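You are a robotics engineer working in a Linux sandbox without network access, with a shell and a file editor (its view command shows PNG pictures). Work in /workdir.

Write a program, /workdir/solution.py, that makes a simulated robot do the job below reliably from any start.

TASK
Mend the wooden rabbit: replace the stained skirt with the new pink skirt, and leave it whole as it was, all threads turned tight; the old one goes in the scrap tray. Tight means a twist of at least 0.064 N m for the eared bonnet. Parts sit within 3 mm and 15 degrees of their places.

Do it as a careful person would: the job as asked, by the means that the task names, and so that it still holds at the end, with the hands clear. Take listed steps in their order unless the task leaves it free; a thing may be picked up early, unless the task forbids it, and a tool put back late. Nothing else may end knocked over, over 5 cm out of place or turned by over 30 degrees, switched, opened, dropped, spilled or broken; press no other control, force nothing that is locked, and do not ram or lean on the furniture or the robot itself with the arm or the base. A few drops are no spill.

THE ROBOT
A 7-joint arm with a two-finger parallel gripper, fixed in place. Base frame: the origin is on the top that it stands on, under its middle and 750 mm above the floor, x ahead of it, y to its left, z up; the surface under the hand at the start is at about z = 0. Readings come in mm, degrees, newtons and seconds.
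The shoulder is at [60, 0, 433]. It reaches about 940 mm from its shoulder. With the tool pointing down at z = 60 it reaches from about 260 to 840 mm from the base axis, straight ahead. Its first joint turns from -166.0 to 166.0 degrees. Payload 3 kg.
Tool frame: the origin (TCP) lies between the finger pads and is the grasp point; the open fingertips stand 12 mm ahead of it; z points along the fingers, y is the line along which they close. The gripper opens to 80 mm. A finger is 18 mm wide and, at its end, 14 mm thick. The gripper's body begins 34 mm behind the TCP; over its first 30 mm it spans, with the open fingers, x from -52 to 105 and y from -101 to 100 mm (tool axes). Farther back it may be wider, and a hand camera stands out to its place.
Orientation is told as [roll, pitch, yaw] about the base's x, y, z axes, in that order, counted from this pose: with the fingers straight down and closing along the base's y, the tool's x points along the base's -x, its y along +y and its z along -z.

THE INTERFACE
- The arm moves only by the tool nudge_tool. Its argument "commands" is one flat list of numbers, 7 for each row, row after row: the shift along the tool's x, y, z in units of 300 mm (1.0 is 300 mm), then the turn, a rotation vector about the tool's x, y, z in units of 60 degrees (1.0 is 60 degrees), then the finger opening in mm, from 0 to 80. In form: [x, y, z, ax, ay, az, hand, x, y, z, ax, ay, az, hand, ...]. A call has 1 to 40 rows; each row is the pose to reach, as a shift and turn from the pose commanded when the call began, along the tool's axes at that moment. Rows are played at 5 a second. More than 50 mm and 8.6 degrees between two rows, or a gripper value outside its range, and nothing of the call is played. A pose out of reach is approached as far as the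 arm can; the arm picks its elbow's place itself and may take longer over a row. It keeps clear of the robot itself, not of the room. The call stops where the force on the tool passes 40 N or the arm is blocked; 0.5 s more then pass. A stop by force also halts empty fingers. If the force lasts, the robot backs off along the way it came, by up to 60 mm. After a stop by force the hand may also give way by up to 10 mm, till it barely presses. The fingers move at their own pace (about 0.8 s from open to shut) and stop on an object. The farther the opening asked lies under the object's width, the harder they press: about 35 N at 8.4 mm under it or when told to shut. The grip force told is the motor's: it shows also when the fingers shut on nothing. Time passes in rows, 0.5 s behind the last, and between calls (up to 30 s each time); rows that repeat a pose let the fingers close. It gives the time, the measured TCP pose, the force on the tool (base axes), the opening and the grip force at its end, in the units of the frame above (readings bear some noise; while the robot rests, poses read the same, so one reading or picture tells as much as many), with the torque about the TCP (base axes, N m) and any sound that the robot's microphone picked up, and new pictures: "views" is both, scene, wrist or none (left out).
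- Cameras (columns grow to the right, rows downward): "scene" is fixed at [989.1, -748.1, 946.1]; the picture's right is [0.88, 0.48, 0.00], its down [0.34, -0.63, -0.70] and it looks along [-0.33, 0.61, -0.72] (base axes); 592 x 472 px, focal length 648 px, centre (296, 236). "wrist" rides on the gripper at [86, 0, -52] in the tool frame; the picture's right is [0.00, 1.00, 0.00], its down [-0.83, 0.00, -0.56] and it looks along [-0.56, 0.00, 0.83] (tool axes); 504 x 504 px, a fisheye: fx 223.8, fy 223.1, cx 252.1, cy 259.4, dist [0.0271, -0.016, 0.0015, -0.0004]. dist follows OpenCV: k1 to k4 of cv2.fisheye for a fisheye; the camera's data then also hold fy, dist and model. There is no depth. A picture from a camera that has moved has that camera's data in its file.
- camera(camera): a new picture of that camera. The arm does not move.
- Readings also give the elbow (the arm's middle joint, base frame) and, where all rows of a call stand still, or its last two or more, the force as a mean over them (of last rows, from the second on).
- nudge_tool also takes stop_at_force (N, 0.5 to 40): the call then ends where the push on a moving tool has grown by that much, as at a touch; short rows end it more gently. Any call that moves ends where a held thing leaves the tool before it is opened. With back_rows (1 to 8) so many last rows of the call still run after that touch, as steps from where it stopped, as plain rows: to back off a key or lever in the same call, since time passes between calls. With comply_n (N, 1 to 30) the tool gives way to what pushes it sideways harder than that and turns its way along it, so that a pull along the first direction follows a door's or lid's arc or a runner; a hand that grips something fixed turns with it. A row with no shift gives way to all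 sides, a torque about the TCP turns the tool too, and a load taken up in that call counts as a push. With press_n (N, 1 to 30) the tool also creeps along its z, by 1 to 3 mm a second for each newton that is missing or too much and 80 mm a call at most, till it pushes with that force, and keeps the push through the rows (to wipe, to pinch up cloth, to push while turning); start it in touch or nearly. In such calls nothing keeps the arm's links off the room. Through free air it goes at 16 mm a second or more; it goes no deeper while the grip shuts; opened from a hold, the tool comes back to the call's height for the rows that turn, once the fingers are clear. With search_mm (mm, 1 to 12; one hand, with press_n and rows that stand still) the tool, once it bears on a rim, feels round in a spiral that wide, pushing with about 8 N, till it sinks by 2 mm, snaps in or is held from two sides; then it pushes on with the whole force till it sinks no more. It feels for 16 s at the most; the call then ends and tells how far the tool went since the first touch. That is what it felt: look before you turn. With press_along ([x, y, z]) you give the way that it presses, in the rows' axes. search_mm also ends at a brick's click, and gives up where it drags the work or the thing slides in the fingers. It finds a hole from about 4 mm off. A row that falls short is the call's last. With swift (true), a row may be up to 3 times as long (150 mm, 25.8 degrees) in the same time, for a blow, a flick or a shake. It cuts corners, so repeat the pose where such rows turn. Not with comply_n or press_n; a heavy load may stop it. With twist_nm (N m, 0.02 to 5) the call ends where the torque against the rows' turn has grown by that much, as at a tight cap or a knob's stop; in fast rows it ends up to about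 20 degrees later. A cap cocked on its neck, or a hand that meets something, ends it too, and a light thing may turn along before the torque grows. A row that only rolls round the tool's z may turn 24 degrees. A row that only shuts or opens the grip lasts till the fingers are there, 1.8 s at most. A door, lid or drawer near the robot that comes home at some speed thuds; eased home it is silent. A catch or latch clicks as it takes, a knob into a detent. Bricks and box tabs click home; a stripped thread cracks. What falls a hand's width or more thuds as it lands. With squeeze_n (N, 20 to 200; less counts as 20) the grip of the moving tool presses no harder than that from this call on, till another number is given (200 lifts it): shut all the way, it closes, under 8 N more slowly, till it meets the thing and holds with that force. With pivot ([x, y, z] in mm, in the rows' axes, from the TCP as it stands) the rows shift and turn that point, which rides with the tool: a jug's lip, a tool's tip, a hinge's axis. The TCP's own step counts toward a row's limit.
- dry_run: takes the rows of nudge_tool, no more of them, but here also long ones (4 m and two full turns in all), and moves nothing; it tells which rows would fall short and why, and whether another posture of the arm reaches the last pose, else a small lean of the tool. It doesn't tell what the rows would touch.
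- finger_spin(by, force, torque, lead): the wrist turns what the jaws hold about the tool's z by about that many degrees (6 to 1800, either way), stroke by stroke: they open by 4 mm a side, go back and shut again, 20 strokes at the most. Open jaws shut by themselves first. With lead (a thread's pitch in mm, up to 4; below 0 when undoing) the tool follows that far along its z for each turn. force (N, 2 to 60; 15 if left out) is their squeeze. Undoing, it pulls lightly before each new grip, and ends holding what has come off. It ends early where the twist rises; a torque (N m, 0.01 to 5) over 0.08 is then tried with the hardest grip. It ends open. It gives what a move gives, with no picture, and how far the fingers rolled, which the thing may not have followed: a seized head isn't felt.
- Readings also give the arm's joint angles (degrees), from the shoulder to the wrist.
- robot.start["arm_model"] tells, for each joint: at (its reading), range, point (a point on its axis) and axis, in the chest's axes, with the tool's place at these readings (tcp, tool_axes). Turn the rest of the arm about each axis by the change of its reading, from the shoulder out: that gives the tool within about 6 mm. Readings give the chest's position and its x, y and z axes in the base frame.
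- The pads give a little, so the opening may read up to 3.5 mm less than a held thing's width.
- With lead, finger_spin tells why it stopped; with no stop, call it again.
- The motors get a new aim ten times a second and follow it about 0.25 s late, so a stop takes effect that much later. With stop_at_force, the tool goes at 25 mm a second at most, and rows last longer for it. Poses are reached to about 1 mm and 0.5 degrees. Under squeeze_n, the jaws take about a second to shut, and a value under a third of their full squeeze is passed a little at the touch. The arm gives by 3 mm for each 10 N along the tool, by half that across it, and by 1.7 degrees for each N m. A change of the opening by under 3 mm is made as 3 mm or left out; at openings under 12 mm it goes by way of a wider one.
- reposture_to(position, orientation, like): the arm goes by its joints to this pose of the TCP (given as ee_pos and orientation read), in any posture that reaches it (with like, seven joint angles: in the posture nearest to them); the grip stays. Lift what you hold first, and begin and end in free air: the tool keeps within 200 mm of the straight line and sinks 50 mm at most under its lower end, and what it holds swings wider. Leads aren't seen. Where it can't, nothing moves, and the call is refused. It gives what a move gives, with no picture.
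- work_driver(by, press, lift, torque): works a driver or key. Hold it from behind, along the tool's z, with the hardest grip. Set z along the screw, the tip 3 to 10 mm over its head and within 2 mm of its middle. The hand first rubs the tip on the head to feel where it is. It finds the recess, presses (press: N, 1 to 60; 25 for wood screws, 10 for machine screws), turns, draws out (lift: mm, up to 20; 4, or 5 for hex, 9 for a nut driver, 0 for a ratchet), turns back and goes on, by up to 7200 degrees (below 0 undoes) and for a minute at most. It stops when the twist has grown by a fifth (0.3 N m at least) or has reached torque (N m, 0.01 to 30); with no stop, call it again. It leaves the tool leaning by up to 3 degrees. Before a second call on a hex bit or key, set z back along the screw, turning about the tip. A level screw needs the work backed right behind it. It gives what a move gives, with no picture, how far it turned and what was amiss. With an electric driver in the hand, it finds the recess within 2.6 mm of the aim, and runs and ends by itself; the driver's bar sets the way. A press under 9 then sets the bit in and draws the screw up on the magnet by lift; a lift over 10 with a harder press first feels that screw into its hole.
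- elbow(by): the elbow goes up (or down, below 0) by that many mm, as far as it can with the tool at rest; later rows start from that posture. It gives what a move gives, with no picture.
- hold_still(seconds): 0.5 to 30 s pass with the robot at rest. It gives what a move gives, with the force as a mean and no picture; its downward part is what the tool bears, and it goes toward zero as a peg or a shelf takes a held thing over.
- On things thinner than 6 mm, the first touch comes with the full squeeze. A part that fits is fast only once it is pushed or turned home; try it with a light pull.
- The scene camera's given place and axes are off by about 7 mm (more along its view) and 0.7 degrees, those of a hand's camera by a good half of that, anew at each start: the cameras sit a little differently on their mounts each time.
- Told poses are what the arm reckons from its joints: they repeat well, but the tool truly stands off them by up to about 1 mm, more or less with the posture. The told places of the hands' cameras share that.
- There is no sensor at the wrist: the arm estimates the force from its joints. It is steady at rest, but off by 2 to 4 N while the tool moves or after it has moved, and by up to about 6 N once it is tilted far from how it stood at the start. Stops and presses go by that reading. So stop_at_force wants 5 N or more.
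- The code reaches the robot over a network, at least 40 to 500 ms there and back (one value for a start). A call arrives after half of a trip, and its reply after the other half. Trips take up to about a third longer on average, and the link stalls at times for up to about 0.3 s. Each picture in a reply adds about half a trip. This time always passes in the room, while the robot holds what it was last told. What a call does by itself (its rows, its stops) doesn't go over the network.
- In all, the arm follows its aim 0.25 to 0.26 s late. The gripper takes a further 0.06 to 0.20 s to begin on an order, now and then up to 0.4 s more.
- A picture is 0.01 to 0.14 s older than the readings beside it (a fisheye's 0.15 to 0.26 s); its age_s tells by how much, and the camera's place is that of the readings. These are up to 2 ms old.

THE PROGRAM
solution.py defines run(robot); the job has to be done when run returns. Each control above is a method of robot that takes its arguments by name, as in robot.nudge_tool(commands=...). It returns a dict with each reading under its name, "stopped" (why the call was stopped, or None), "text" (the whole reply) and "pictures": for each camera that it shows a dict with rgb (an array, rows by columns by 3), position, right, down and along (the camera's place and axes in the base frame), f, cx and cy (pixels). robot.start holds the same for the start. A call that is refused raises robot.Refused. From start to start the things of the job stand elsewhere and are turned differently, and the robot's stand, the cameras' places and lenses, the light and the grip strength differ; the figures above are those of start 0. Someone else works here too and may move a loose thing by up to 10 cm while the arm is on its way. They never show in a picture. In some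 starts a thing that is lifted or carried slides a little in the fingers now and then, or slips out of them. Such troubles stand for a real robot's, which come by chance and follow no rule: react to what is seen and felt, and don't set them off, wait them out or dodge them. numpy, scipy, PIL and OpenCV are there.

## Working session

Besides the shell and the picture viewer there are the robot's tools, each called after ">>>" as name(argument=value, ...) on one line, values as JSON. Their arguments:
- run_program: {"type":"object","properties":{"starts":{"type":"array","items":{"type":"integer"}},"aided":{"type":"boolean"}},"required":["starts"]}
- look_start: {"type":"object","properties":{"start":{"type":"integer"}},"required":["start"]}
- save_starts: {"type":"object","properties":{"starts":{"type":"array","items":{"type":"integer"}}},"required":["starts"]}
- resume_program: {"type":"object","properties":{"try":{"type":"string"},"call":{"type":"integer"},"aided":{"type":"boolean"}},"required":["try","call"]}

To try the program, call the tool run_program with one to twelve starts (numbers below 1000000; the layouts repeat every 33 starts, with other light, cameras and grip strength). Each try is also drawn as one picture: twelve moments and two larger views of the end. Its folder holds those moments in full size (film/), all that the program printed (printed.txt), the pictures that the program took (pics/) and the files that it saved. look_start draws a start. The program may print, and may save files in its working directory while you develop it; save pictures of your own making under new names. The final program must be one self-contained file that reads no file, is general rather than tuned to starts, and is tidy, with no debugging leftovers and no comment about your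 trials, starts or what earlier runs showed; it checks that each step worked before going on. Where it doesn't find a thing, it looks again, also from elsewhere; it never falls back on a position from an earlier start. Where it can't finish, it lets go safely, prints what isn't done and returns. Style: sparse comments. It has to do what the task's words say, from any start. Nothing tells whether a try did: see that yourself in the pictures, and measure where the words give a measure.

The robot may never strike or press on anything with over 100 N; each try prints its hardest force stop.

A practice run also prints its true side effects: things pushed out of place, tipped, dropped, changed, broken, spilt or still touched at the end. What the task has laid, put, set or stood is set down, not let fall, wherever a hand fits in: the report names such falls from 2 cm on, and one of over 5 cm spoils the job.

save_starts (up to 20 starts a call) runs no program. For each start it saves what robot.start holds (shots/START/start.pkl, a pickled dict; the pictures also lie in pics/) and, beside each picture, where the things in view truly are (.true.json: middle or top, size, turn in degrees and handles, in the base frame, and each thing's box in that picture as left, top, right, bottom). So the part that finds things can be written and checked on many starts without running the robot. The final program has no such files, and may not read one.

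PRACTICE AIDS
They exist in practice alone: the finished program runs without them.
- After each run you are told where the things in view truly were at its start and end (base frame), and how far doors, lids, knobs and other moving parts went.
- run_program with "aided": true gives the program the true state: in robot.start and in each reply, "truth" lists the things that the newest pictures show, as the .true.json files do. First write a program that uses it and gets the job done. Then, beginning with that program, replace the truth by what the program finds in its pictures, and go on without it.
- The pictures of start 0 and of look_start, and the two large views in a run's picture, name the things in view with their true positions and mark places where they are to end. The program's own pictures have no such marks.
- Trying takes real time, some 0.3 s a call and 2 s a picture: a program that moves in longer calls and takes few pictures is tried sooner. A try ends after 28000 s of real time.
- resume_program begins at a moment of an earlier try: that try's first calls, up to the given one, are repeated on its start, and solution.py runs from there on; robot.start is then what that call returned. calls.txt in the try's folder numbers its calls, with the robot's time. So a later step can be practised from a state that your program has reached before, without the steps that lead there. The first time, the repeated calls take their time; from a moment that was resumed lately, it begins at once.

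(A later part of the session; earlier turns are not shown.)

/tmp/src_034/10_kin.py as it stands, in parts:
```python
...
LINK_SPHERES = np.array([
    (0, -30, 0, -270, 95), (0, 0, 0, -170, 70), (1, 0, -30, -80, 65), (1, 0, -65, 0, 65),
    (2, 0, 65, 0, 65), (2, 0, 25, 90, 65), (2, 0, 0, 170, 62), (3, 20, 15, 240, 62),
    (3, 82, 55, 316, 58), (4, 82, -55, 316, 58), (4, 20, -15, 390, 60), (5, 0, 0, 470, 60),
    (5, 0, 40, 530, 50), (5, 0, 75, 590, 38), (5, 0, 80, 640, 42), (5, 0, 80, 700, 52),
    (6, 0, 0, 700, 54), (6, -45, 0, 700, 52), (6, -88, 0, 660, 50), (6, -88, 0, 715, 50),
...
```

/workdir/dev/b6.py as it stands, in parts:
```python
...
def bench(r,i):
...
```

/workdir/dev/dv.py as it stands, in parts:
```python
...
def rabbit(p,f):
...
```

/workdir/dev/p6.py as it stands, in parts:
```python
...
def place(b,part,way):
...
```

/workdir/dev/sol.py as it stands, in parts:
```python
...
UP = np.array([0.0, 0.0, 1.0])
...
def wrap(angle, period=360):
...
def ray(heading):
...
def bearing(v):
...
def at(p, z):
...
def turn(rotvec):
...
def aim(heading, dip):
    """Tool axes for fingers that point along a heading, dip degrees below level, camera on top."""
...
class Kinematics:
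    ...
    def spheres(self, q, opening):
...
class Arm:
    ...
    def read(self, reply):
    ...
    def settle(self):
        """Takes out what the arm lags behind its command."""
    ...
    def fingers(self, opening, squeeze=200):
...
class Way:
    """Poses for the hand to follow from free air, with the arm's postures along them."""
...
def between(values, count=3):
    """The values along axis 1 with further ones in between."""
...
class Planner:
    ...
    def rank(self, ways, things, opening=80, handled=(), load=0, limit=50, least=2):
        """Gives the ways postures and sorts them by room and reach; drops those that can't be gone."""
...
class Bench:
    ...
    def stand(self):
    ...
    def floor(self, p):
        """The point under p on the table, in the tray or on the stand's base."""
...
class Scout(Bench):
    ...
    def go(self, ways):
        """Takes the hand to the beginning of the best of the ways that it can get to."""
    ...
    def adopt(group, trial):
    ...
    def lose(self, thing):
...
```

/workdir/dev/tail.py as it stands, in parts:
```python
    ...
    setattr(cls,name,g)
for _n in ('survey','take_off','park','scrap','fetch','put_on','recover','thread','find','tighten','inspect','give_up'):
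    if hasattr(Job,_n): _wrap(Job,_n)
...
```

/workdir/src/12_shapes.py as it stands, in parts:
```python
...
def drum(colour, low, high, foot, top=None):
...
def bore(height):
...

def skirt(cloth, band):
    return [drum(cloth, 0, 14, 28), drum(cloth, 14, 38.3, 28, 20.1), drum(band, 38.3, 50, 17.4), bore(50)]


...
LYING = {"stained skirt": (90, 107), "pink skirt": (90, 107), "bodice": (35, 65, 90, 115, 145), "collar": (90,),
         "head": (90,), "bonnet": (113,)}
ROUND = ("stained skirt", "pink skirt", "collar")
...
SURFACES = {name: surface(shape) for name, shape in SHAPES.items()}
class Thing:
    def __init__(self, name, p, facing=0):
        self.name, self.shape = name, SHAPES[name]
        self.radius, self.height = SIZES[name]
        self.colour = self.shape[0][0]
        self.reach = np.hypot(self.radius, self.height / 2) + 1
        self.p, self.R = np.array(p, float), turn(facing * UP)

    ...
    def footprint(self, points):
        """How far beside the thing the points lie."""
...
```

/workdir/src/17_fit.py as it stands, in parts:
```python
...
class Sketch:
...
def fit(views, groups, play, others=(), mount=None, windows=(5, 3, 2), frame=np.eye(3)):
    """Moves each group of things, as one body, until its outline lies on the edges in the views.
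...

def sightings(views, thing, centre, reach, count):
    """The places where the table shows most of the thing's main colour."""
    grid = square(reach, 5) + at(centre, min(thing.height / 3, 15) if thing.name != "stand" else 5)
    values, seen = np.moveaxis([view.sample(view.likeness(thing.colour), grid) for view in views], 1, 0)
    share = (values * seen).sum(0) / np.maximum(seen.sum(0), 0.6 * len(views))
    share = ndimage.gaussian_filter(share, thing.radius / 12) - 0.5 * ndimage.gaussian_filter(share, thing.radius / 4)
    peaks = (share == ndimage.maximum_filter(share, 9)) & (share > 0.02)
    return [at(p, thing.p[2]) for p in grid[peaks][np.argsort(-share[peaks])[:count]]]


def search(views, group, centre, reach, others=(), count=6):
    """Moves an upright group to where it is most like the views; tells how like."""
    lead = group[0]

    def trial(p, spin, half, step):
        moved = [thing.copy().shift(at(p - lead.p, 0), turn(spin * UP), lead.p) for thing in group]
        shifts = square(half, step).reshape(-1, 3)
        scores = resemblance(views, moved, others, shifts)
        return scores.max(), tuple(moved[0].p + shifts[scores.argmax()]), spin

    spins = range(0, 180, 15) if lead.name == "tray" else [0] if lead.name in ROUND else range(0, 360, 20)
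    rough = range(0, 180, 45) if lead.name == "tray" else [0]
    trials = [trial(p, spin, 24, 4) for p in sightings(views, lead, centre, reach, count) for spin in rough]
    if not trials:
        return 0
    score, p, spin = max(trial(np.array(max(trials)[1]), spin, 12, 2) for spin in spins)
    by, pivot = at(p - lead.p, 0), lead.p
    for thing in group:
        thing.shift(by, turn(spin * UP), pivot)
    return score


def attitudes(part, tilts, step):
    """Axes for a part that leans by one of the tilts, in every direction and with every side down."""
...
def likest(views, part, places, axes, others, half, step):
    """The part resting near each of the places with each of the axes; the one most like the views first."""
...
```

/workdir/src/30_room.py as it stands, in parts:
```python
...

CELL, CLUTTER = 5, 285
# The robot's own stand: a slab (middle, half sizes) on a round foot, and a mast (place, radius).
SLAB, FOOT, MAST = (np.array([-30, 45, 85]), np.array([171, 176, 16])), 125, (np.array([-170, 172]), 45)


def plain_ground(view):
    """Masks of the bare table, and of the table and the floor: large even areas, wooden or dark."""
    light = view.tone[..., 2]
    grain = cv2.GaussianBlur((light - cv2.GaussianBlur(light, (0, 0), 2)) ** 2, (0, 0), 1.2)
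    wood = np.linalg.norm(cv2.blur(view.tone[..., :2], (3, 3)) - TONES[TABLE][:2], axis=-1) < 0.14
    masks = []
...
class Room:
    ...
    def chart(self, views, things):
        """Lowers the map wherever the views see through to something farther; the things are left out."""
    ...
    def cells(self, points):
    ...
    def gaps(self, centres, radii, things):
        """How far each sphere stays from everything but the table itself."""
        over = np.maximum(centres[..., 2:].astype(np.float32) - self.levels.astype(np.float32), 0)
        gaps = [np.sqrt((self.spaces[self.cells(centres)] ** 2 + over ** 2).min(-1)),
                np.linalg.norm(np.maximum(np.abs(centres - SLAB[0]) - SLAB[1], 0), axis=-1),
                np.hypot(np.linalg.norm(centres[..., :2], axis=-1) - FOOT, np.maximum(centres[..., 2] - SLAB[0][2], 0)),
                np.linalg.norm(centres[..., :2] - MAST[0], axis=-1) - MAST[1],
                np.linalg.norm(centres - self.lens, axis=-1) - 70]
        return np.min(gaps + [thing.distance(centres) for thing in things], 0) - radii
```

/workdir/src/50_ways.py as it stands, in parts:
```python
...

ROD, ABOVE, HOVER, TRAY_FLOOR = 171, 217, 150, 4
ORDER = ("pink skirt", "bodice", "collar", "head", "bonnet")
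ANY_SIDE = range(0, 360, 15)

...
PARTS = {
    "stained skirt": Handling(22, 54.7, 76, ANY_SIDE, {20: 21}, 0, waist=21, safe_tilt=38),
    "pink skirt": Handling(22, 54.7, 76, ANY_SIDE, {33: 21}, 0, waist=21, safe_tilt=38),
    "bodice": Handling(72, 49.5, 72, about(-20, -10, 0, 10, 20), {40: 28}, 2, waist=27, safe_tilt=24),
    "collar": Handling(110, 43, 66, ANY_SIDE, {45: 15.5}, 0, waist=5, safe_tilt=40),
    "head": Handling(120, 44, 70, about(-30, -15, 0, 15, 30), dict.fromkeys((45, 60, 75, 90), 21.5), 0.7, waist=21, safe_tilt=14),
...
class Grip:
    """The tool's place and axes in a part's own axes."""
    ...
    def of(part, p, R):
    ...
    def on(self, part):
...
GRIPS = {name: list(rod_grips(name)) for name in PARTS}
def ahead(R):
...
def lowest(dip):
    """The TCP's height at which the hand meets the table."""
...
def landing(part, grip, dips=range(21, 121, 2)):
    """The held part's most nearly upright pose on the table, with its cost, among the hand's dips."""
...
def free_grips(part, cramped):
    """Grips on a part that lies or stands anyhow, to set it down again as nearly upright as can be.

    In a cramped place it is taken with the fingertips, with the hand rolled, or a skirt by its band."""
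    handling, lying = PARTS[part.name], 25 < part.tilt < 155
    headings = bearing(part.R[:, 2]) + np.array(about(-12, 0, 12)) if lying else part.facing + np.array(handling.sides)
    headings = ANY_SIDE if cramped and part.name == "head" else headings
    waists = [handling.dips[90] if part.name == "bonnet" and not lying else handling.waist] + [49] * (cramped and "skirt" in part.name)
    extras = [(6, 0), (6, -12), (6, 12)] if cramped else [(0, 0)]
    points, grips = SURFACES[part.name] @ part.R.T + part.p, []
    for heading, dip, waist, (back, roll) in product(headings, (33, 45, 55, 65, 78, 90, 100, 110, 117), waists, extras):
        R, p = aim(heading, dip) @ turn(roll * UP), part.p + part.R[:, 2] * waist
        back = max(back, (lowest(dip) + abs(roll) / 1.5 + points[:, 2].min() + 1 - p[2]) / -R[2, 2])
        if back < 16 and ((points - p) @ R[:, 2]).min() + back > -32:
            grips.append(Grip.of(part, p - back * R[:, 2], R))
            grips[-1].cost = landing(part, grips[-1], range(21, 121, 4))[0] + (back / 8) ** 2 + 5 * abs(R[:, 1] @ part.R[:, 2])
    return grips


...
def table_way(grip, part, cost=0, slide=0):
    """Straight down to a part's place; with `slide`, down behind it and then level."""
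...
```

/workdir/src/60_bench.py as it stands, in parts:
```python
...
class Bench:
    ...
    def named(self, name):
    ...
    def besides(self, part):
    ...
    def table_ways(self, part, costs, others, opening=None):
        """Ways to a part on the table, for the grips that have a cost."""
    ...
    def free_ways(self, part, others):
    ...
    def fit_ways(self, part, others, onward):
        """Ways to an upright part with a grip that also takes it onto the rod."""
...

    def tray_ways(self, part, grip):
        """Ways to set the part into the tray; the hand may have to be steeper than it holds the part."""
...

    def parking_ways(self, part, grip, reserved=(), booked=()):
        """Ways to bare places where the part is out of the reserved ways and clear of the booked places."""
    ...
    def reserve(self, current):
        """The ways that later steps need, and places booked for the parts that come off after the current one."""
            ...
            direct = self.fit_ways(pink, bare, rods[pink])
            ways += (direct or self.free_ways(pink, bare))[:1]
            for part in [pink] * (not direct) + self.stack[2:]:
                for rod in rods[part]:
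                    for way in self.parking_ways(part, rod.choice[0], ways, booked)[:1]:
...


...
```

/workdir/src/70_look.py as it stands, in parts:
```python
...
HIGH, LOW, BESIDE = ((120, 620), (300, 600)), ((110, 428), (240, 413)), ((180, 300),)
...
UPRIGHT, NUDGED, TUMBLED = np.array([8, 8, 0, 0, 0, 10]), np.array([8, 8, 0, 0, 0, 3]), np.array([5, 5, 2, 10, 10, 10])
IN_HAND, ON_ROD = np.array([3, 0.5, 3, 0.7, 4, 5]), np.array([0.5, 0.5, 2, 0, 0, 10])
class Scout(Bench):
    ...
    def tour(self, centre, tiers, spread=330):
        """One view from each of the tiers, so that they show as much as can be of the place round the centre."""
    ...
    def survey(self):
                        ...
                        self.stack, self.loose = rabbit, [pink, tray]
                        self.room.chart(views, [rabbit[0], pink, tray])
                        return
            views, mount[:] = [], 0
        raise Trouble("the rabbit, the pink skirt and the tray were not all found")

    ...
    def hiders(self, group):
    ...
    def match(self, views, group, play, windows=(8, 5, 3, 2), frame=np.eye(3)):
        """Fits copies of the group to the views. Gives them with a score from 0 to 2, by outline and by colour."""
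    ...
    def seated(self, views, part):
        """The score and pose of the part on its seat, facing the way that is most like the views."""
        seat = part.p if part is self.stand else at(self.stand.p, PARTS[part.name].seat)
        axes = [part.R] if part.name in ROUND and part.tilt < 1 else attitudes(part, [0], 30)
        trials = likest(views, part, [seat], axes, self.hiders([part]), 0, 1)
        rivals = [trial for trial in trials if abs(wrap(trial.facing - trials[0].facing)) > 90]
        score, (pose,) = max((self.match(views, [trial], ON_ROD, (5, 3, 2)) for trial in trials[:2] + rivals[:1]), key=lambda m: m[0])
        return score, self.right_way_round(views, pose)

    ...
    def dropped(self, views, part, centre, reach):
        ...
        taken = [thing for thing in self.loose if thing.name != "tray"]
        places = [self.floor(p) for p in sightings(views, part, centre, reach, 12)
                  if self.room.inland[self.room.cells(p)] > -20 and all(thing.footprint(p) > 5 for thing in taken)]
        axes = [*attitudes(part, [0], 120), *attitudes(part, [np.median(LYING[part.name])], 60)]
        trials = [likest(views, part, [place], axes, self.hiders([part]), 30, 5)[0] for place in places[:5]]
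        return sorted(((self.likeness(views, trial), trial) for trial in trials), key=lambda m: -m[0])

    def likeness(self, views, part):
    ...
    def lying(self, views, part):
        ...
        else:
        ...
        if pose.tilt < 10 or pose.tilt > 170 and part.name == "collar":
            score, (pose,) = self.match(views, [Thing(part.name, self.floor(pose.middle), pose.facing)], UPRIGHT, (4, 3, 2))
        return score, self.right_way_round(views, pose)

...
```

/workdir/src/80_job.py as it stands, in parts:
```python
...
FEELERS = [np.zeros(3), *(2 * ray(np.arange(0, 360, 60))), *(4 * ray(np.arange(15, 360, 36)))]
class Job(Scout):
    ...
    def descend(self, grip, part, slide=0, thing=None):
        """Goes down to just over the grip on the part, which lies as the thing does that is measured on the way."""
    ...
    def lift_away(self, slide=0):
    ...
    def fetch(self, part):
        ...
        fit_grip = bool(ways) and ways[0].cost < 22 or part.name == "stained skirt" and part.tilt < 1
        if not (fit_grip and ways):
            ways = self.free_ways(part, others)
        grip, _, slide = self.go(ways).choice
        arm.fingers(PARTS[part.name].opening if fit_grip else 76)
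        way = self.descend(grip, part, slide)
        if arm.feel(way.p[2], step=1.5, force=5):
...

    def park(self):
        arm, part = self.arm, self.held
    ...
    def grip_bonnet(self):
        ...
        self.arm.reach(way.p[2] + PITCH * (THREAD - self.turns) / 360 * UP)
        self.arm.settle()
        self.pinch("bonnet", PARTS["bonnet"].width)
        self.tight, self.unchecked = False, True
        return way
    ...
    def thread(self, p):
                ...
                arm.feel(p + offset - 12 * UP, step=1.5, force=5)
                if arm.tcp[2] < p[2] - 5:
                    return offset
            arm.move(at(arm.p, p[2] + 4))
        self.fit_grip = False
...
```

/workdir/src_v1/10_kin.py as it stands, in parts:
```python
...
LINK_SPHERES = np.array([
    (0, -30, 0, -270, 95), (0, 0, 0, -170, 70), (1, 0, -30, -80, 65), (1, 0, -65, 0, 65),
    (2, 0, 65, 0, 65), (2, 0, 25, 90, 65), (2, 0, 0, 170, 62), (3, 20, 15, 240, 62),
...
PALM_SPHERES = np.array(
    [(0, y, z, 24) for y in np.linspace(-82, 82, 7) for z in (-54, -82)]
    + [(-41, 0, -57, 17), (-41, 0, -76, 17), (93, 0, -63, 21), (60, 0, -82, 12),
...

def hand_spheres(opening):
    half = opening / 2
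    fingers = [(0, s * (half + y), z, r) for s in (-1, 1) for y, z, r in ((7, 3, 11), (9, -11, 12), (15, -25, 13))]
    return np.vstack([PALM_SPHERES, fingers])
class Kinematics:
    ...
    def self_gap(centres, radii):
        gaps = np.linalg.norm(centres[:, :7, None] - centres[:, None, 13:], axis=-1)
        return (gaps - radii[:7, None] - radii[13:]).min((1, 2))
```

```bash
cd /workdir; rm -rf /tmp/src_035; cp -r src /tmp/src_035; python - <<'E'
import re
def sub(f,a,b,n=1):
    s=open('src/'+f).read(); assert s.count(a)>=1,(f,a); assert n==0 or s.count(a)==n,(f,a,s.count(a)); open('src/'+f,'w').write(s.replace(a,b))
sub('10_kin.py','(0, -30, 0, -270, 95)','(0, -30, 0, -270, 122)')
sub('10_kin.py','''    [(0, y, z, 24) for y in np.linspace(-82, 82, 7) for z in (-54, -82)]''','''    [(x, y, z, r) for y in np.linspace(-82, 82, 7) for x, z, r in ((0, -54, 24), (-5, -88, 27))]''')
sub('10_kin.py','''        return (gaps - radii[:7, None] - radii[13:]).min((1, 2))''','''        palm = slice(len(LINK_SPHERES), len(LINK_SPHERES) + 16)
        return np.minimum((gaps - radii[:7, None] - radii[13:]).min((1, 2)), (slab_gap(centres[:, palm]) - radii[palm]).min(1) - 2)''')
sub('10_kin.py','''

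def hand_spheres''','''# The robot's own stand: a slab (middle, half sizes) on a round foot, and a mast (place, radius).
SLAB, FOOT, MAST = (np.array([-30, 45, 85]), np.array([171, 176, 16])), 125, (np.array([-170, 172]), 45)


def slab_gap(points):
    return np.linalg.norm(np.maximum(np.abs(points - SLAB[0]) - SLAB[1], 0), axis=-1)


def hand_spheres''')
sub('30_room.py','''# The robot's own stand: a slab (middle, half sizes) on a round foot, and a mast (place, radius).
SLAB, FOOT, MAST = (np.array([-30, 45, 85]), np.array([171, 176, 16])), 125, (np.array([-170, 172]), 45)
''','')
sub('30_room.py','''                np.linalg.norm(np.maximum(np.abs(centres - SLAB[0]) - SLAB[1], 0), axis=-1),
''','''                slab_gap(centres),
''')
sub('12_shapes.py','''def skirt(cloth, band):
    return [drum(cloth, 0, 14, 28), drum(cloth, 14, 38.3, 28, 20.1), drum(band, 38.3, 50, 17.4), bore(50)]''','''def skirt(cloth, lining):
    return [drum(cloth, 0.1, 14, 28), drum(cloth, 14, 38.3, 28, 20.1), drum(lining, 0, 1, 27), drum(lining, 38.3, 50, 17.4), bore(50)]''')
sub('17_fit.py','''def sightings(views, thing, centre, reach, count):
    """The places where the table shows most of the thing's main colour."""''','''def sightings(views, thing, colour, centre, reach, count):
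    """The places where the table shows most of one of the thing's colours."""''')
sub('17_fit.py','view.likeness(thing.colour), grid','view.likeness(colour), grid')
sub('17_fit.py','sightings(views, lead, centre, reach, count)','sightings(views, lead, lead.colours[0], centre, reach, count)')
sub('12_shapes.py','''        self.colour = self.shape[0][0]
''','''        self.colours = [self.shape[0][0]] + [self.shape[-2][0]] * ("skirt" in name)
''')
sub('70_look.py','''        places = [self.floor(p) for p in sightings(views, part, centre, reach, 12)
                  if self.room.inland[self.room.cells(p)] > -20 and all(thing.footprint(p) > 5 for thing in taken)]
        axes = [*attitudes(part, [0], 120), *attitudes(part, [np.median(LYING[part.name])], 60)]
        trials = [likest(views, part, [place], axes, self.hiders([part]), 30, 5)[0] for place in places[:5]]
        return sorted(''','''        axes = [*attitudes(part, [0, 180], 120), *attitudes(part, [np.median(LYING[part.name])], 60)]
        trials = []
        for colour in part.colours:
            places = [self.floor(p) for p in sightings(views, part, colour, centre, reach, 16)
                      if self.room.inland[self.room.cells(p)] > -20 and all(thing.footprint(p) > 5 for thing in taken)]
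            trials += [likest(views, part, [place], axes, self.hiders([part]), 30, 5)[0] for place in places[:5]]
        return sorted(''')
sub('70_look.py','''            score, (pose,) = self.match(views, [Thing(part.name, self.floor(pose.middle), pose.facing)], UPRIGHT, (4, 3, 2))''','''            _, (pose,) = self.match(views, [Thing(part.name, self.floor(pose.middle), pose.facing)], UPRIGHT, (4, 3, 2))''')
sub('70_look.py','''        seat = part.p if part is self.stand else at(self.stand.p, PARTS[part.name].seat)
        axes = [part.R] if part.name in ROUND and part.tilt < 1 else attitudes(part, [0], 30)
        trials = likest(views, part, [seat], axes, self.hiders([part]), 0, 1)
        rivals = [trial for trial in trials if abs(wrap(trial.facing - trials[0].facing)) > 90]
        score, (pose,) = max((self.match(views, [trial], ON_ROD, (5, 3, 2)) for trial in trials[:2] + rivals[:1]), key=lambda m: m[0])
''','''        if part is self.stand:
            trials = [Thing(part.name, part.p, part.facing + spin) for spin in (-12, 0, 12)]
        else:
            seat = at(self.stand.p, PARTS[part.name].seat)
            trials = likest(views, part, [seat], attitudes(part, [0], 30), self.hiders([part]), 0, 1)
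            rivals = [trial for trial in trials if abs(wrap(trial.facing - trials[0].facing)) > 90]
            trials = trials[:2] + rivals[:1] + [Thing(part.name, seat, part.facing)] * (part in self.stack)
        score, (pose,) = max((self.match(views, [trial], ON_ROD, (5, 3, 2)) for trial in trials), key=lambda m: m[0])
''')
sub('70_look.py','''                        self.room.chart(views, [rabbit[0], pink, tray])
''','''                        self.room.chart(views, [rabbit[0], pink, tray])
                        views += self.tour(at(rabbit[0].p, 70), (BESIDE,) * 3, 90)
                        fit(views, [rabbit, [pink], [tray]], UPRIGHT, mount=mount, windows=(5, 3, 2, 2))
''')
sub('50_ways.py','ANY_SIDE = range(0, 360, 15)','ANY_SIDE = range(0, 360, 6)')
sub('50_ways.py','''    In a cramped place it is taken with the fingertips, with the hand rolled, or a skirt by its band."""''','''    In a cramped place it is taken with the fingertips, or with the hand rolled."""''')
sub('50_ways.py','''    waists = [handling.dips[90] if part.name == "bonnet" and not lying else handling.waist] + [49] * (cramped and "skirt" in part.name)
    extras = [(6, 0), (6, -12), (6, 12)] if cramped else [(0, 0)]
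    points, grips = SURFACES[part.name] @ part.R.T + part.p, []
    for heading, dip, waist, (back, roll) in product(headings, (33, 45, 55, 65, 78, 90, 100, 110, 117), waists, extras):
        R, p = aim(heading, dip) @ turn(roll * UP), part.p + part.R[:, 2] * waist
        back = max(back, (lowest(dip) + abs(roll) / 1.5 + points[:, 2].min() + 1 - p[2]) / -R[2, 2])
        if back < 16 and ((points - p) @ R[:, 2]).min() + back > -32:
            grips.append(Grip.of(part, p - back * R[:, 2], R))
            grips[-1].cost = landing(part, grips[-1], range(21, 121, 4))[0] + (back / 8) ** 2 + 5 * abs(R[:, 1] @ part.R[:, 2])
''','''    p = part.p + part.R[:, 2] * (handling.dips[90] if part.name == "bonnet" and not lying else handling.waist)
    extras = [(6, 0), (6, -12), (6, 12)] if cramped else [(-3 * lying, 0)]
    points, grips = SURFACES[part.name] @ part.R.T + part.p, []
    for heading, dip, (back, roll) in product(headings, (33, 45, 55, 65, 78, 90, 100, 110, 117), extras):
        R = aim(heading, dip) @ turn(roll * UP)
        back = max(back, (lowest(dip) + abs(roll) / 1.5 + points[:, 2].min() + 1 - p[2]) / -R[2, 2],
                   -32 - ((points - p) @ R[:, 2]).min())
        if back < 16:
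            grips.append(Grip.of(part, p - back * R[:, 2], R))
            grips[-1].cost = (landing(part, grips[-1], range(21, 121, 4))[0] + (max(back, 0) / 8) ** 2
                              + 5 * abs(R[:, 1] @ part.R[:, 2]))
''')
sub('80_job.py','''        arm.settle()
        for offset in FEELERS:''','''        arm.settle()
        touches = [p[2] - 1.5]
        for offset in FEELERS:''')
sub('80_job.py','''                if arm.tcp[2] < p[2] - 5:
                    return offset
''','''                if arm.tcp[2] < np.median(touches) - 3.5:
                    return offset
                touches.append(arm.tcp[2])
''')
E
grep -n "\.colour\b" src/*.py | grep -v "self.colour\[" | head; sed -n 1,12p dev/lib.py; N=24 dev/lg.sh 035_start15 706 745 all
```

```text
src/17_fit.py:33:        self.colour, self.owner, self.solid = np.full((3, *self.depth.shape), -1)
src/17_fit.py:54:            patch = rim if colour == TABLE else self.mine & (self.colour == colour)
src/17_fit.py:63:            patch = (self.colour == colour) & self.mine
src/17_fit.py:64:            beside = cv2.erode(np.where(self.colour == colour, 1e6, np.minimum(self.depth, 1e5)), cross)
import glob,pickle,json,time,sys
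_src=''.join(open(f).read() for f in sorted(glob.glob('/workdir/src/*.py')))
open('/workdir/dev/sol.py','w').write(_src)
sys.path.insert(0,'/workdir/dev')
from sol import *
import sol
def start(s): return pickle.load(open(f'/workdir/shots/{s}/start.pkl','rb'))
def true0(s):
    T={}
    for c in ['scene','wrist']:
        for t in json.load(open(f'/workdir/shots/{s}/pics/000_{c}.true.json'))['things']: T.setdefault(t['name'],t)
    return T
 706 #351 picture 50
 706 locate 1.40 0s stained skirt at [333 341 4] err [-0.9 0.5 0.] f 48 df -3 tilt 0/0
 706 step at call 351
 706 FETCH pink skirt cpu 69
 713 #352 repos 0 [234.3, 363.5, 169.9] F [1.1, -2.4, 1.7] Tz 0.01 w 62.8 [9 25 54 143 -45 47 -88] 
 715 #353 repos 0 [146.2, 227.6, 150.4] F [2.0, -1.4, 1.5] Tz 0.07 w 62.8 [-25 42 73 161 -54 55 -147] 
 715 went way 0 of 82 cost 7.2 heading 70 dip 116 dq [0 0 0 0 0 0 0]
 717 #354 nudge 1 [146.4, 227.7, 150.3] F [2.0, -1.5, 1.6] Tz 0.06 w 75.7 [-25 42 73 161 -54 55 -146] 
 718 #356 picture 51
 718 locate 1.55 0s pink skirt at [146 224 0] err [-0.2 -0.6 0.] f -112 df 111 tilt 0/0
 720 #357 nudge 1 [147.1, 226.2, 150.0] F [1.7, -1.9, 3.0] Tz 0.06 w 75.7 [-25 42 73 161 -54 55 -147] 
 722 #358 nudge 9 f7 [147.2, 226.5, 108.6] F [1.1, 0.7, 2.7] Tz 0.05 w 75.7 [-15 45 60 158 -62 52 -143] 
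 724 #360 picture 52
 724 locate 1.40 0s pink skirt at [145 223 0] err [-0.7 -1.8 0.] f -112 df 111 tilt 0/0
 726 #361 nudge 1 [146.9, 225.6, 108.8] F [0.2, 0.5, 4.1] Tz 0.09 w 75.7 [-15 45 60 158 -62 51 -143] 
 729 #362 nudge 11 f7 [147.4, 224.9, 56.8] F [1.3, -0.7, 3.7] Tz -0.17 w 75.7 [-6 52 48 153 -71 48 -138] 
 730 #363 nudge 2 f5 [147.0, 224.8, 53.9] F [0.1, -1.0, 4.7] Tz -0.1 w 75.7 [-6 52 47 152 -72 48 -138] 
 732 #364 nudge 1 [147.1, 225.3, 54.8] F [1.7, -1.9, 6.2] Tz 0.0 w 37.8 [-5 52 47 152 -71 49 -138] 
 733 #365 nudge 6 f7 [146.5, 224.5, 66.7] F [1.6, -1.0, 2.3] Tz -0.17 w 0.0 [-7 50 50 154 -69 49 -139] stopped in row 4: the held thing left the tool;
 733 TROUBLE in fetch Slip('the part slipped in the fingers')
 733 step at call 365
 733 RECOVER held pink skirt cpu 72
 737 #367 nudge 1 [146.4, 224.5, 66.6] F [1.7, -1.0, 2.2] Tz -0.17 w 65.9 [-7 50 50 154 -69 49 -139] 
 744 #368 nudge 31 f9 [145.9, 224.3, 216.6] F [1.9, -2.0, 2.5] Tz -0.19 w 65.9 [-42 44 96 163 -44 66 -150] 
```

```bash
cd /workdir; python - <<'E'
def sub(f,a,b,n=1):
    s=open('src/'+f).read(); assert s.count(a)==n,(f,a,s.count(a)); open('src/'+f,'w').write(s.replace(a,b))
sub('60_bench.py','''    def tray_ways(self, part, grip):''','''    def drag_ways(self, part, others):
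        """Ways to slide the upright pink skirt, by its band, to a place where there is room to take it."""
        if part.name != "pink skirt" or part.tilt > 1:
            return []
        bands = {Grip(52 * UP, aim(side, dip)): 0 for side in ANY_SIDE for dip in (40, 65, 90, 115)}
        reaches, ways = self.table_ways(part, bands, others, BAND_OPENING)[:30], []
        for heading, length in product(range(0, 360, 30), (40, 75, 110)) if reaches else ():
            track = part.p + np.outer(np.linspace(0, length, 8), ray(heading))
            gaps = self.room.gaps(track + 5 * UP, part.radius, others)
            if gaps.min() > min(gaps[0] - 1, 6) and self.room.inland[self.room.cells(track[-1])] > part.radius:
                goal = Thing(part.name, track[-1], part.facing)
                for then, reach in product(self.fit_ways(goal, others, True)[:1], reaches):
                    grip, _, slide = reach.choice
                    away = table_way(grip, goal)
                    ways.append(Way((grip, goal, slide, then), then.cost + length / 50,
                                    np.vstack([reach.p, away.p[::-1]]), np.vstack([reach.R, away.R])))
        return self.planner.rank(ways, others, BAND_OPENING)

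    def tray_ways(self, part, grip):''')
sub('60_bench.py','''            ways += (direct or self.free_ways(pink, bare))[:1]
            for part in [pink] * (not direct) + self.stack[2:]:
''','''            ways += direct[:1]
            for drag in [] if direct else self.drag_ways(pink, bare)[:1]:
                _, goal, _, then = drag.choice
                ways += [drag, then]
                booked += [goal, Thing(pink.name, (pink.p + goal.p) / 2)]
            for part in self.stack[2:]:
''')
sub('50_ways.py','ROD, ABOVE, HOVER, TRAY_FLOOR = 171, 217, 150, 4','ROD, ABOVE, HOVER, TRAY_FLOOR, BAND_OPENING = 171, 217, 150, 4, 60')
sub('80_job.py','''        if not (fit_grip and ways):
            ways = self.free_ways(part, others)
''','''        if not (fit_grip and ways):
            if drags := self.drag_ways(part, others):
                return self.drag(part, drags)
            ways = self.free_ways(part, others)
''')
sub('80_job.py','''    def park(self):''','''    def drag(self, part, ways):
        arm = self.arm
        grip, goal, slide, _ = self.go(ways).choice
        arm.fingers(BAND_OPENING)
        arm.reach(self.descend(grip, part, slide).p[2])
        self.lose(part)
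        arm.fingers(0, squeeze=20)
        arm.reach(grip.on(goal)[0], force=12)
        self.adopt([part], [goal])
        arm.fingers(BAND_OPENING)
        self.lift_away()

    def park(self):''')
E
sed -i "s/'recover','thread'/'recover','drag','thread'/" dev/tail.py
cd dev; cat > d4.py <<'E'
from map import *
for r,i in (('035_start15',12),('035_start10',12)):
    sc,S=bench(r,i); pink=sc.named('pink skirt'); bare=[sc.stand,sc.named('tray')]
    t=time.time(); d=sc.fit_ways(pink,bare,True); print(r,pink.p,'direct',len(d),[round(w.cost,1) for w in d[:3]],time.time()-t)
    t=time.time(); W=sc.drag_ways(pink,bare); print(' drags',len(W),time.time()-t)
    for w in W[:3]: print('  ',round(w.cost,1),w.choice[1].p,w.choice[2],round(w.choice[3].cost,1),round(bearing(ahead(w.R[0]))),round(np.degrees(np.arctan2(-w.R[0][2,2],w.R[0][2,0]))))
    sc.held=None
    cur=Thing('bonnet',at(sc.stand.p,161),sc.stand.facing); t=time.time(); ways,booked=sc.reserve(cur); print(' reserve',len(ways),[(b.name,b.p.round()) for b in booked],time.time()-t)
    P=sc.parking_ways(cur,GRIPS['bonnet'][0],ways,booked); print(' bonnet',[(round(w.cost,1),w.choice[1].p.round()) for w in P[:2]])
E
python d4.py
```

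```text
035_start15 [144.92 225.08   0.  ] direct 0 [] 0.011990785598754883
 drags 0 0.09278178215026855
 reserve 9 [('bodice', array([337., 472.,   0.])), ('collar', array([412., 262.,   0.]))] 1.616997480392456
 bonnet [(np.float64(7.4), array([472., 352.,   0.])), (np.float64(7.5), array([471., 352.,   0.]))]
035_start10 [172.89  68.59   0.  ] direct 3 [np.float64(9.6), np.float64(9.6), np.float64(9.6)] 0.05703997611999512
 drags 0 0.15569543838500977
 reserve 11 [('bodice', array([ 260., -101.,    0.])), ('collar', array([ 380., -101.,    0.])), ('head', array([590.,  94.,   0.]))] 1.9968030452728271
 bonnet [(np.float64(8.3), array([ 515., -101.,    0.])), (np.float64(8.4), array([ 515., -101.,    0.]))]
```

```bash
cd /workdir/dev; cat > d4.py <<'E'
from map import *
def hd(w): return round(w.cost,1),round(bearing(ahead(w.R[0]))),round(np.degrees(np.arctan2(-w.R[0][2,2],w.R[0][2,0])))
for r,i in (('035_start15',12),):
    sc,S=bench(r,i); part=sc.named('pink skirt'); others=[sc.stand,sc.named('tray')]; print(sc.stand.p,others[1].p,others[1].facing)
    bands = {Grip(52 * UP, aim(side, dip)): 0 for side in ANY_SIDE for dip in (40, 65, 90, 115)}
    R=sc.table_ways(part,bands,others,60); print(len(R),[hd(w) for w in R[:12]])
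    for heading in range(0,360,15):
      for length in (40,75,110,145):
        track = part.p + np.outer(np.linspace(0, length, 8), ray(heading))
        gaps = sc.room.gaps(track + 5 * UP, part.radius, others)
        if gaps.min()>0:
            goal = Thing(part.name, track[-1], part.facing)
            print(heading,length,gaps.min().round(),sc.room.inland[sc.room.cells(track[-1])].round(),[hd(w) for w in sc.fit_ways(goal,others,True)[:1]])
    print('places with direct way')
    for p in sc.room.grid[::4,::4].reshape(-1,3):
        if sc.room.inland[sc.room.cells(p)]>28 and min(t.footprint(p) for t in others)>32:
            W=sc.fit_ways(Thing(part.name,p),others,True)
            if W: print(p[:2].round().astype(int),hd(W[0]),end=';')
E
python d4.py | cut -c1-2500
```

```text
[268.38 187.32   0.  ] [342.34 329.65   0.  ] 44.68736079585826
0 []
0 40 12.0 35.0 []
15 40 18.0 30.0 []
30 40 26.0 34.0 []
30 75 15.0 67.0 []
30 110 15.0 99.0 []
45 40 36.0 28.0 []
45 75 34.0 64.0 []
45 110 16.0 72.0 []
60 40 30.0 34.0 []
60 75 18.0 46.0 []
60 110 15.0 45.0 [(np.float64(7.2), 143, 33)]
60 145 8.0 36.0 []
75 40 25.0 30.0 []
90 40 14.0 35.0 []
105 40 12.0 30.0 []
120 40 8.0 30.0 []
135 40 14.0 20.0 []
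150 40 18.0 15.0 []
150 75 7.0 30.0 []
165 40 27.0 5.0 []
165 75 27.0 10.0 []
165 110 14.0 20.0 []
180 40 36.0 -10.0 []
180 75 36.0 -10.0 []
180 110 14.0 -10.0 []
195 40 36.0 -20.0 []
195 75 36.0 -30.0 []
195 110 28.0 -40.0 []
195 145 24.0 -50.0 []
210 40 36.0 -30.0 []
210 75 36.0 -50.0 []
210 110 24.0 -65.0 []
210 145 1.0 -85.0 []
225 40 36.0 -40.0 []
225 75 36.0 -65.0 []
225 110 9.0 -90.0 []
240 40 36.0 -30.0 []
240 75 36.0 -50.0 []
240 110 5.0 -65.0 []
255 40 36.0 -20.0 []
255 75 36.0 -30.0 []
255 110 13.0 -40.0 []
270 40 36.0 -10.0 []
270 75 36.0 -10.0 []
270 110 32.0 -10.0 []
270 145 13.0 -10.0 []
285 40 33.0 5.0 []
285 75 30.0 10.0 []
285 110 30.0 20.0 []
285 145 30.0 30.0 [(np.float64(6.9), 149, 33)]
300 40 24.0 15.0 []
300 75 10.0 30.0 []
300 110 8.0 50.0 []
300 145 9.0 64.0 [(np.float64(9.4), 125, 33)]
315 40 16.0 20.0 []
330 40 11.0 30.0 []
345 40 9.0 30.0 []
places with direct way
[187  37] (np.float64(4.5), 180, 33);[187  57] (np.float64(4.1), 156, 33);[187  77] (np.float64(5.7), 150, 33);[187  97] (np.float64(7.7), 156, 33);[187 117] (np.float64(9.0), 144, 33);[187 317] (np.float64(6.4), 150, 33);[207  57] (np.float64(3.2), 150, 33);[207  77] (np.float64(3.9), 144, 33);[207  97] (np.float64(7.1), 156, 33);[207 337] (np.float64(5.5), 138, 33);[227  77] (np.float64(3.8), 138, 33);[227  97] (np.float64(7.8), 120, 33);[227 337] (np.float64(6.8), 132, 33);[247  97] (np.float64(5.7), 114, 33);[247 357] (np.float64(5.9), 150, 33);[267 377] (np.float64(5.7), 138, 33);[287 397] (np.float64(5.6), 138, 33);[287 437] (np.float64(6.5), 174, 33);[287 457] (np.float64(5.9), 162, 33);[307 417] (np.float64(5.6), 114, 33);[307 437] (np.float64(7.0), 162, 33);[307 457] (np.float64(5.8), 156, 33);[307 477] (np.float64(3.1), 144, 33);[307 497] (np.float64(4.7), 144, 33);[327 437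] (np.float64(5.7), 108, 33);[327 457] (np.float64(5.5), 156, 33);[327 477] (np.float64(3.0), 132, 33);[327 497] (np.float64(2.4), 132, 33);[347 457] (np.float64(5.1), 138, 33);[347 477] (np.float64(4.0), 120, 33);[347 497] (np.float64(2.1), 120, 33);[367 217] (np.float64(2.3), 156, 33);[367 237] (np.float64(3.6), 144, 33);[367 437] (np.float64(6.2), 78, 33);[367 457] (np.float64(5.7), 120, 33);[367 477] (np.float64(4.0), 114, 33);[387 237] (np.float64(1.4), 138, 33);[387 257] (np.float64(2.2), 132, 33);[387 417] (np.float64(6.1), 78, 33);[387 457] (np.float64(5.5), 108, 33);[407 257] (np.float64(1.1), 132, 33);[407 277] (np.float64(2.2), 132, 33);[407 437] (np.float64(6.4), 138, 33);[427 277] (np.float64(1.1), 132, 33);[427 297] (np.float64(2.2), 132, 33);[427 377] (np.float64(8.5), 24, 33);[427 417] (np.float64(7.1), 132, 33);[447 297] (np.float64(1.2), 132, 33);[447 317] (np.float64(2.2), 138, 33);[447 357] (np.float64(7.6), 12, 33);[447 397] (np.float64(6.3), 90, 33);[467 317] (np.float64(1.6), 120, 33);[467 337] (np.float64(4.4), 126, 33);[467 357] (np.float64(6.8), 66, 33);[467 377] (np.float64(5.3), 84, 33);[487 317] (np.float64(1.4), 102, 33);[487 337] (np.float64(2.8), 108, 33);[487 357] (np.float64(4.2), 108, 33);
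```

```bash
cd /workdir/dev; cat > d4.py <<'E'
from map import *
def hd(w): return round(w.cost,1),round(bearing(ahead(w.R[0]))),round(np.degrees(np.arctan2(-w.R[0][2,2],w.R[0][2,0])))
sc,S=bench('035_start15',12); part=sc.named('pink skirt'); others=[sc.stand,sc.named('tray')]
q=np.array([[-6,52,47,152,-72,48,-138.]]); C,R=sc.arm.kin.spheres(q,60); print((slab_gap(C)-R)[0].round(0)); print(sc.room.gaps(C,R,others)[0].round())
H=hand_spheres(60)
for dip in (30,40,50,65,90,105,115,120):
    out_=[]
    for h in range(0,360,6):
        R=aim(h,dip); best=-99
        for slide in (0,45):
            w=table_way(Grip(52*UP,R),Thing('pink skirt',part.p),slide=slide)
            P=between((w.p[:,None]+H[:,:3]@R.T)[None])[0]
            g=sc.room.gaps(P,H[:,3],others).min(); s=(slab_gap(P[:,:16])-H[:16,3]).min()
            if min(g,s-10)>best: best=min(g,s-10); rec=(h,slide,round(g),round(s))
        if best>-6: out_.append(rec)
    print(dip,out_)
E
python d4.py | cut -c1-900
```

```text
[-60.  92. 187. 267. 267. 322. 378. 428. 489. 447. 404. 340. 291. 249. 202. 140. 134. 123. 162. 108.  53.  31.  48.  21.  39.  11.  30.  13.  31.  30.  43.  53.  62.
  78.  85.   9.  26. 100.  89.  67.  77.  12.  11.  17.  41.  41.  48.]
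[-60.  80.  73. 106. 150. 205. 248. 315. 404. 353. 302. 228. 194. 173. 140. 103.  49.  69. 126.  90.  53.   7.  31.  11.  33.  11.  30.  13.  31.  30.  43.  38.  36.
  13.  14.   9.  26.  18.  37.  62.  48.  12.  11.  17.  38.  41.  46.]
30 []
40 [(186, 0, -6, 22)]
50 [(186, 0, -5, 15), (192, 0, -1, 16), (198, 0, -5, 16), (252, 0, -6, 16), (258, 0, -1, 16), (264, 0, -5, 15)]
65 [(240, 0, -5, 4), (246, 0, 2, 4), (252, 0, 3, 4)]
90 []
105 []
115 []
120 [(6, 0, -5, 4), (12, 0, -1, 4)]
```

```bash
cd /workdir; python - <<'E'
def sub(f,a,b,n=1):
    s=open('src/'+f).read(); assert s.count(a)==n,(f,a,s.count(a)); open('src/'+f,'w').write(s.replace(a,b))
sub('10_kin.py','''        palm = slice(len(LINK_SPHERES), len(LINK_SPHERES) + 16)
        return np.minimum((gaps - radii[:7, None] - radii[13:]).min((1, 2)), (slab_gap(centres[:, palm]) - radii[palm]).min(1) - 2)''','''        return (gaps - radii[:7, None] - radii[13:]).min((1, 2))''')
sub('10_kin.py','''# The robot's own stand: a slab (middle, half sizes) on a round foot, and a mast (place, radius).
SLAB, FOOT, MAST = (np.array([-30, 45, 85]), np.array([171, 176, 16])), 125, (np.array([-170, 172]), 45)


def slab_gap(points):
    return np.linalg.norm(np.maximum(np.abs(points - SLAB[0]) - SLAB[1], 0), axis=-1)
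''','')
sub('30_room.py','''CELL, CLUTTER = 5, 285
''','''CELL, CLUTTER = 5, 285
# The robot's own stand: a slab (middle, half sizes) on a round foot, and a mast (place, radius).
SLAB, FOOT, MAST = (np.array([-30, 45, 85]), np.array([171, 176, 16])), 125, (np.array([-170, 172]), 45)
''')
sub('30_room.py','''                slab_gap(centres),
''','''                np.linalg.norm(np.maximum(np.abs(centres - SLAB[0]) - SLAB[1], 0), axis=-1),
''')
sub('60_bench.py','''        bands = {Grip(52 * UP, aim(side, dip)): 0 for side in ANY_SIDE for dip in (40, 65, 90, 115)}
''','''        bands = {Grip(48 * UP - 6 * R[:, 2], R): 0 for dip in (40, 52, 65, 90, 116) for R in (aim(side, dip) for side in ANY_SIDE)}
''')
sub('60_bench.py','product(range(0, 360, 30), (40, 75, 110)) if reaches','product(range(0, 360, 15), range(40, 161, 20)) if reaches')
E
cd dev; cat > d4.py <<'E'
from map import *
def hd(w): return round(w.cost,1),round(bearing(ahead(w.R[0]))),round(np.degrees(np.arctan2(-w.R[0][2,2],w.R[0][2,0])))
for r,i in (('035_start15',12),('035_start10',12)):
    sc,S=bench(r,i); pink=sc.named('pink skirt'); bare=[sc.stand,sc.named('tray')]
    t=time.time(); d=sc.fit_ways(pink,bare,True); print(r,pink.p,'direct',len(d),[round(w.cost,1) for w in d[:3]],time.time()-t)
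    bands = {Grip(48 * UP - 6 * R[:, 2], R): 0 for dip in (40, 52, 65, 90, 116) for R in (aim(side, dip) for side in ANY_SIDE)}
    print(' reaches',sorted({hd(w) for w in sc.table_ways(pink,bands,bare,60)})[:12])
    t=time.time(); W=sc.drag_ways(pink,bare); print(' drags',len(W),time.time()-t)
    for w in W[:3]: print('  ',hd(w),w.choice[1].p,w.choice[2],hd(w.choice[3]))
    sc.held=None
    cur=Thing('bonnet',at(sc.stand.p,161),sc.stand.facing); t=time.time(); ways,booked=sc.reserve(cur); print(' reserve',len(ways),[(b.name,b.p.round()) for b in booked],time.time()-t)
    P=sc.parking_ways(cur,GRIPS['bonnet'][0],ways,booked); print(' bonnet',[(round(w.cost,1),w.choice[1].p.round()) for w in P[:2]])
E
python d4.py
```

```text
035_start15 [144.92 225.08   0.  ] direct 0 [] 0.012582063674926758
 reaches [(np.float64(9.0), 71, 116), (np.float64(9.6), -109, 65), (np.float64(9.6), 71, 116), (np.float64(9.7), -109, 65), (np.float64(9.7), 71, 116), (np.float64(10.1), 17, 116), (np.float64(10.2), -103, 65), (np.float64(10.7), -163, 65), (np.float64(10.9), -163, 65), (np.float64(11.0), -163, 65), (np.float64(11.0), 17, 116), (np.float64(11.1), -163, 65)]
 drags 0 0.9491090774536133
 reserve 10 [('bodice', array([337., 472.,   0.])), ('collar', array([412., 262.,   0.])), ('head', array([202., 112.,   0.]))] 2.6306097507476807
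 bonnet [(np.float64(7.4), array([472., 352.,   0.])), (np.float64(7.5), array([471., 352.,   0.]))]
035_start10 [172.89  68.59   0.  ] direct 3 [np.float64(9.6), np.float64(9.6), np.float64(9.6)] 0.06452298164367676
 reaches [(np.float64(10.9), 19, 116), (np.float64(11.2), -5, 116), (np.float64(11.6), 1, 116), (np.float64(12.2), 7, 116)]
 drags 27 3.1400442123413086
   (np.float64(17.4), 19, 116) [214.3  -85.96   0.  ] 0 (np.float64(2.7), 127, 33)
   (np.float64(17.4), 19, 116) [214.3  -85.96   0.  ] 0 (np.float64(2.7), 127, 33)
   (np.float64(17.4), 19, 116) [214.3  -85.96   0.  ] 0 (np.float64(2.7), 127, 33)
 reserve 11 [('bodice', array([ 260., -101.,    0.])), ('collar', array([ 380., -101.,    0.])), ('head', array([590.,  94.,   0.]))] 2.0257320404052734
 bonnet [(np.float64(8.3), array([ 515., -101.,    0.])), (np.float64(8.4), array([ 515., -101.,    0.]))]
```

```bash
cd /workdir/dev; cat > d4.py <<'E'
from map import *
def hd(w): return round(float(w.cost),1),round(bearing(ahead(w.R[0]))),round(np.degrees(np.arctan2(-w.R[0][2,2],w.R[0][2,0])))
sc,S=bench('035_start15',12); part=sc.named('pink skirt'); others=[sc.stand,sc.named('tray')]
bands = {Grip(48 * UP - 6 * R[:, 2], R): 0 for dip in (40, 52, 65, 90, 116) for R in (aim(side, dip) for side in ANY_SIDE)}
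reaches={w.choice[0]:w for w in sc.table_ways(part,bands,others,60)[::-1]}; print([hd(w) for w in reaches.values()])
H=hand_spheres(44)
for heading, length in product(range(0, 360, 15), range(40, 161, 20)):
    track = part.p + np.outer(np.linspace(0, length, 8), ray(heading))
    gaps = sc.room.gaps(track + 5 * UP, part.radius, others)
    if gaps.min() > min(gaps[0] - 1, 6) and sc.room.inland[sc.room.cells(track[-1])] > part.radius:
        goal = Thing(part.name, track[-1], part.facing); F=sc.fit_ways(goal,others,True); best=(-99,)
        for g,w in reaches.items():
            for spin in range(-90,91,15):
                P=[g.on(Thing(part.name,p,part.facing+spin*k/7)) for k,p in enumerate(track)]
                gap=min(sc.room.gaps(p+H[:,:3]@R.T,H[:,3],others).min() for p,R in P)
                best=max(best,(round(gap),-abs(spin),hd(w)[1:]))
        print(heading,length,[hd(w) for w in F[:1]],best, '' if F or length>80 else [hd(w) for w in sc.table_ways(goal,{g:0 for g in [Grip(21*UP,aim(s,d)) for s in ANY_SIDE for d in (45,65,90,115)]},others,76)[:1]])
E
python d4.py
```

```text
[(10.1, 17, 116), (10.7, -163, 65), (10.2, -103, 65), (9.6, -109, 65), (9.0, 71, 116)]
0 40 [] (6, 0, (-103, 65)) [(7.8, 17, 115)]
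15 40 [] (6, -15, (-103, 65)) [(6.0, 11, 115)]
30 40 [] (6, -15, (-103, 65)) [(5.5, 5, 115)]
30 60 [] (6, -30, (-103, 65)) [(3.5, -7, 90)]
30 80 [] (6, -30, (-103, 65)) [(4.3, -19, 90)]
30 100 [] (6, -45, (-103, 65)) 
30 120 [] (6, -45, (-103, 65)) 
45 40 [] (2, -30, (-103, 65)) [(6.5, -1, 115)]
45 60 [] (1, -45, (17, 116)) [(5.6, -7, 115)]
45 80 [] (1, -30, (17, 116)) [(4.9, -13, 90)]
45 100 [] (1, -45, (17, 116)) 
60 40 [] (-2, -30, (17, 116)) [(7.1, 173, 65)]
60 60 [] (-2, -30, (17, 116)) [(4.6, 167, 65)]
60 80 [] (-2, -45, (17, 116)) [(4.2, 161, 65)]
60 100 [] (-2, -45, (17, 116)) 
60 120 [(5.7, 143, 33)] (-2, -60, (17, 116)) 
60 140 [(6.0, 131, 33)] (1, -75, (17, 116)) 
60 160 [] (1, -75, (17, 116)) 
75 40 [] (-2, -30, (17, 116)) []
75 60 [(7.2, 161, 33)] (-3, -30, (-163, 65)) 
90 40 [] (-3, -15, (-163, 65)) []
105 40 [] (-6, 0, (17, 116)) []
120 40 [] (-6, 0, (17, 116)) []
285 140 [(6.5, 143, 33)] (2, -15, (-163, 65)) 
285 160 [(4.7, 149, 33)] (2, 0, (-163, 65)) 
300 80 [] (2, -15, (17, 116)) []
300 100 [] (2, -15, (-163, 65)) 
300 120 [] (-1, 0, (-163, 65)) 
300 140 [(10.2, 119, 33)] (-2, 0, (-163, 65)) 
300 160 [(5.1, 119, 33)] (-2, -30, (-163, 65)) 
330 40 [] (2, 0, (17, 116)) [(9.4, 29, 115)]
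345 40 [] (2, 0, (17, 116)) [(9.1, 23, 115)]
```

```bash
cd /workdir; python - <<'E'
def sub(f,a,b,n=1):
    s=open('src/'+f).read(); assert s.count(a)==n,(f,a,s.count(a)); open('src/'+f,'w').write(s.replace(a,b))
s=open('src/60_bench.py').read(); i=s.index('    def drag_ways'); j=s.index('    def tray_ways')
s=s[:i]+'''    def drag_ways(self, part, others):
        """Ways to slide an upright skirt, by its band, to a more open place."""
        if "skirt" not in part.name or part.tilt > 1:
            return []
        bands = {Grip(48 * UP - 6 * R[:, 2], R): 0 for dip in (40, 52, 65, 90, 116) for R in (aim(side, dip) for side in ANY_SIDE)}
        reaches, ways = {way.choice[0]: way for way in self.table_ways(part, bands, others, BAND_OPENING)[::-1]}, []
        for heading in range(0, 360, 15):
            track = part.p + np.outer((0, 20, 40, 60), ray(heading))
            gaps, space = (self.room.gaps(track + z * UP, part.radius, others) for z in (5, 70))
            inland = self.room.inland[self.room.cells(track[-1])]
            if gaps.min() > min(gaps[0] - 1, 6) and space[-1] > space[0] + 15 and inland > part.radius:
                for (grip, reach), spin in product(reaches.items(), (-30, 0, 30)):
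                    goal = Thing(part.name, track[-1], part.facing + spin)
                    away = table_way(grip, goal)
                    ways.append(Way((grip, goal, reach.choice[2]), -space[-1] / 10,
                                    np.vstack([reach.p, away.p[::-1]]), np.vstack([reach.R, away.R])))
        return self.planner.rank(ways, others, BAND_OPENING)

'''+s[j:]
open('src/60_bench.py','w').write(s)
sub('60_bench.py','''            ways += direct[:1]
            for drag in [] if direct else self.drag_ways(pink, bare)[:1]:
                _, goal, _, then = drag.choice
                ways += [drag, then]
                booked += [goal, Thing(pink.name, (pink.p + goal.p) / 2)]
            for part in self.stack[2:]:
''','''            for way in (direct or self.free_ways(pink, bare) or self.drag_ways(pink, bare))[:1]:
                ways.append(way)
                booked.append(way.choice[1])
            for part in [pink] * (not direct) + self.stack[2:]:
''')
sub('80_job.py','''            if drags := self.drag_ways(part, others):
                return self.drag(part, drags)
            ways = self.free_ways(part, others)
''','''            ways = self.free_ways(part, others)
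        if not ways:
            return self.drag(part)
''')
sub('80_job.py','''    def drag(self, part, ways):
        arm = self.arm
        grip, goal, slide, _ = self.go(ways).choice
''','''    def drag(self, part):
        arm = self.arm
        grip, goal, slide = self.go(self.drag_ways(part, self.besides(part))).choice
''')
sub('80_job.py','arm.reach(grip.on(goal)[0], force=12)','arm.reach(*grip.on(goal), force=12)')
E
cd dev; cat > d4.py <<'E'
from map import *
def hd(w): return round(float(w.cost),1),round(bearing(ahead(w.R[0]))),round(np.degrees(np.arctan2(-w.R[0][2,2],w.R[0][2,0])))
for r,i in (('035_start15',12),):
    sc,S=bench(r,i); pink=sc.named('pink skirt'); bare=[sc.stand,sc.named('tray')]
    t=time.time(); d=sc.free_ways(pink,bare); print(r,pink.p,'free',len(d),[hd(w) for w in d[:3]],time.time()-t)
    t=time.time(); W=sc.drag_ways(pink,bare); print(' drags',len(W),time.time()-t)
    for w in W[:3]: print('  ',hd(w),w.choice[1].p,w.choice[2])
    sc.held=None
    cur=Thing('bonnet',at(sc.stand.p,161),sc.stand.facing); t=time.time(); ways,booked=sc.reserve(cur); print(' reserve',len(ways),[(b.name,b.p.round()) for b in booked],time.time()-t)
    P=sc.parking_ways(cur,GRIPS['bonnet'][0],ways,booked); print(' bonnet',[(round(w.cost,1),w.choice[1].p.round()) for w in P[:2]])
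E
python d4.py
```

```text
035_start15 [144.92 225.08   0.  ] free 0 [] 3.3818247318267822
 drags 18 0.1707909107208252
   (6.2, -109, 65) [196.88 255.08   0.  ] 0
   (6.2, -109, 65) [196.88 255.08   0.  ] 0
   (6.3, -109, 65) [196.88 255.08   0.  ] 0
 reserve 12 [('pink skirt', array([197., 255.,   0.])), ('pink skirt', array([322., 487.,   0.])), ('bodice', array([472., 352.,   0.])), ('collar', array([412., 262.,   0.])), ('head', array([202., 112.,   0.]))] 5.515881776809692
 bonnet []
```

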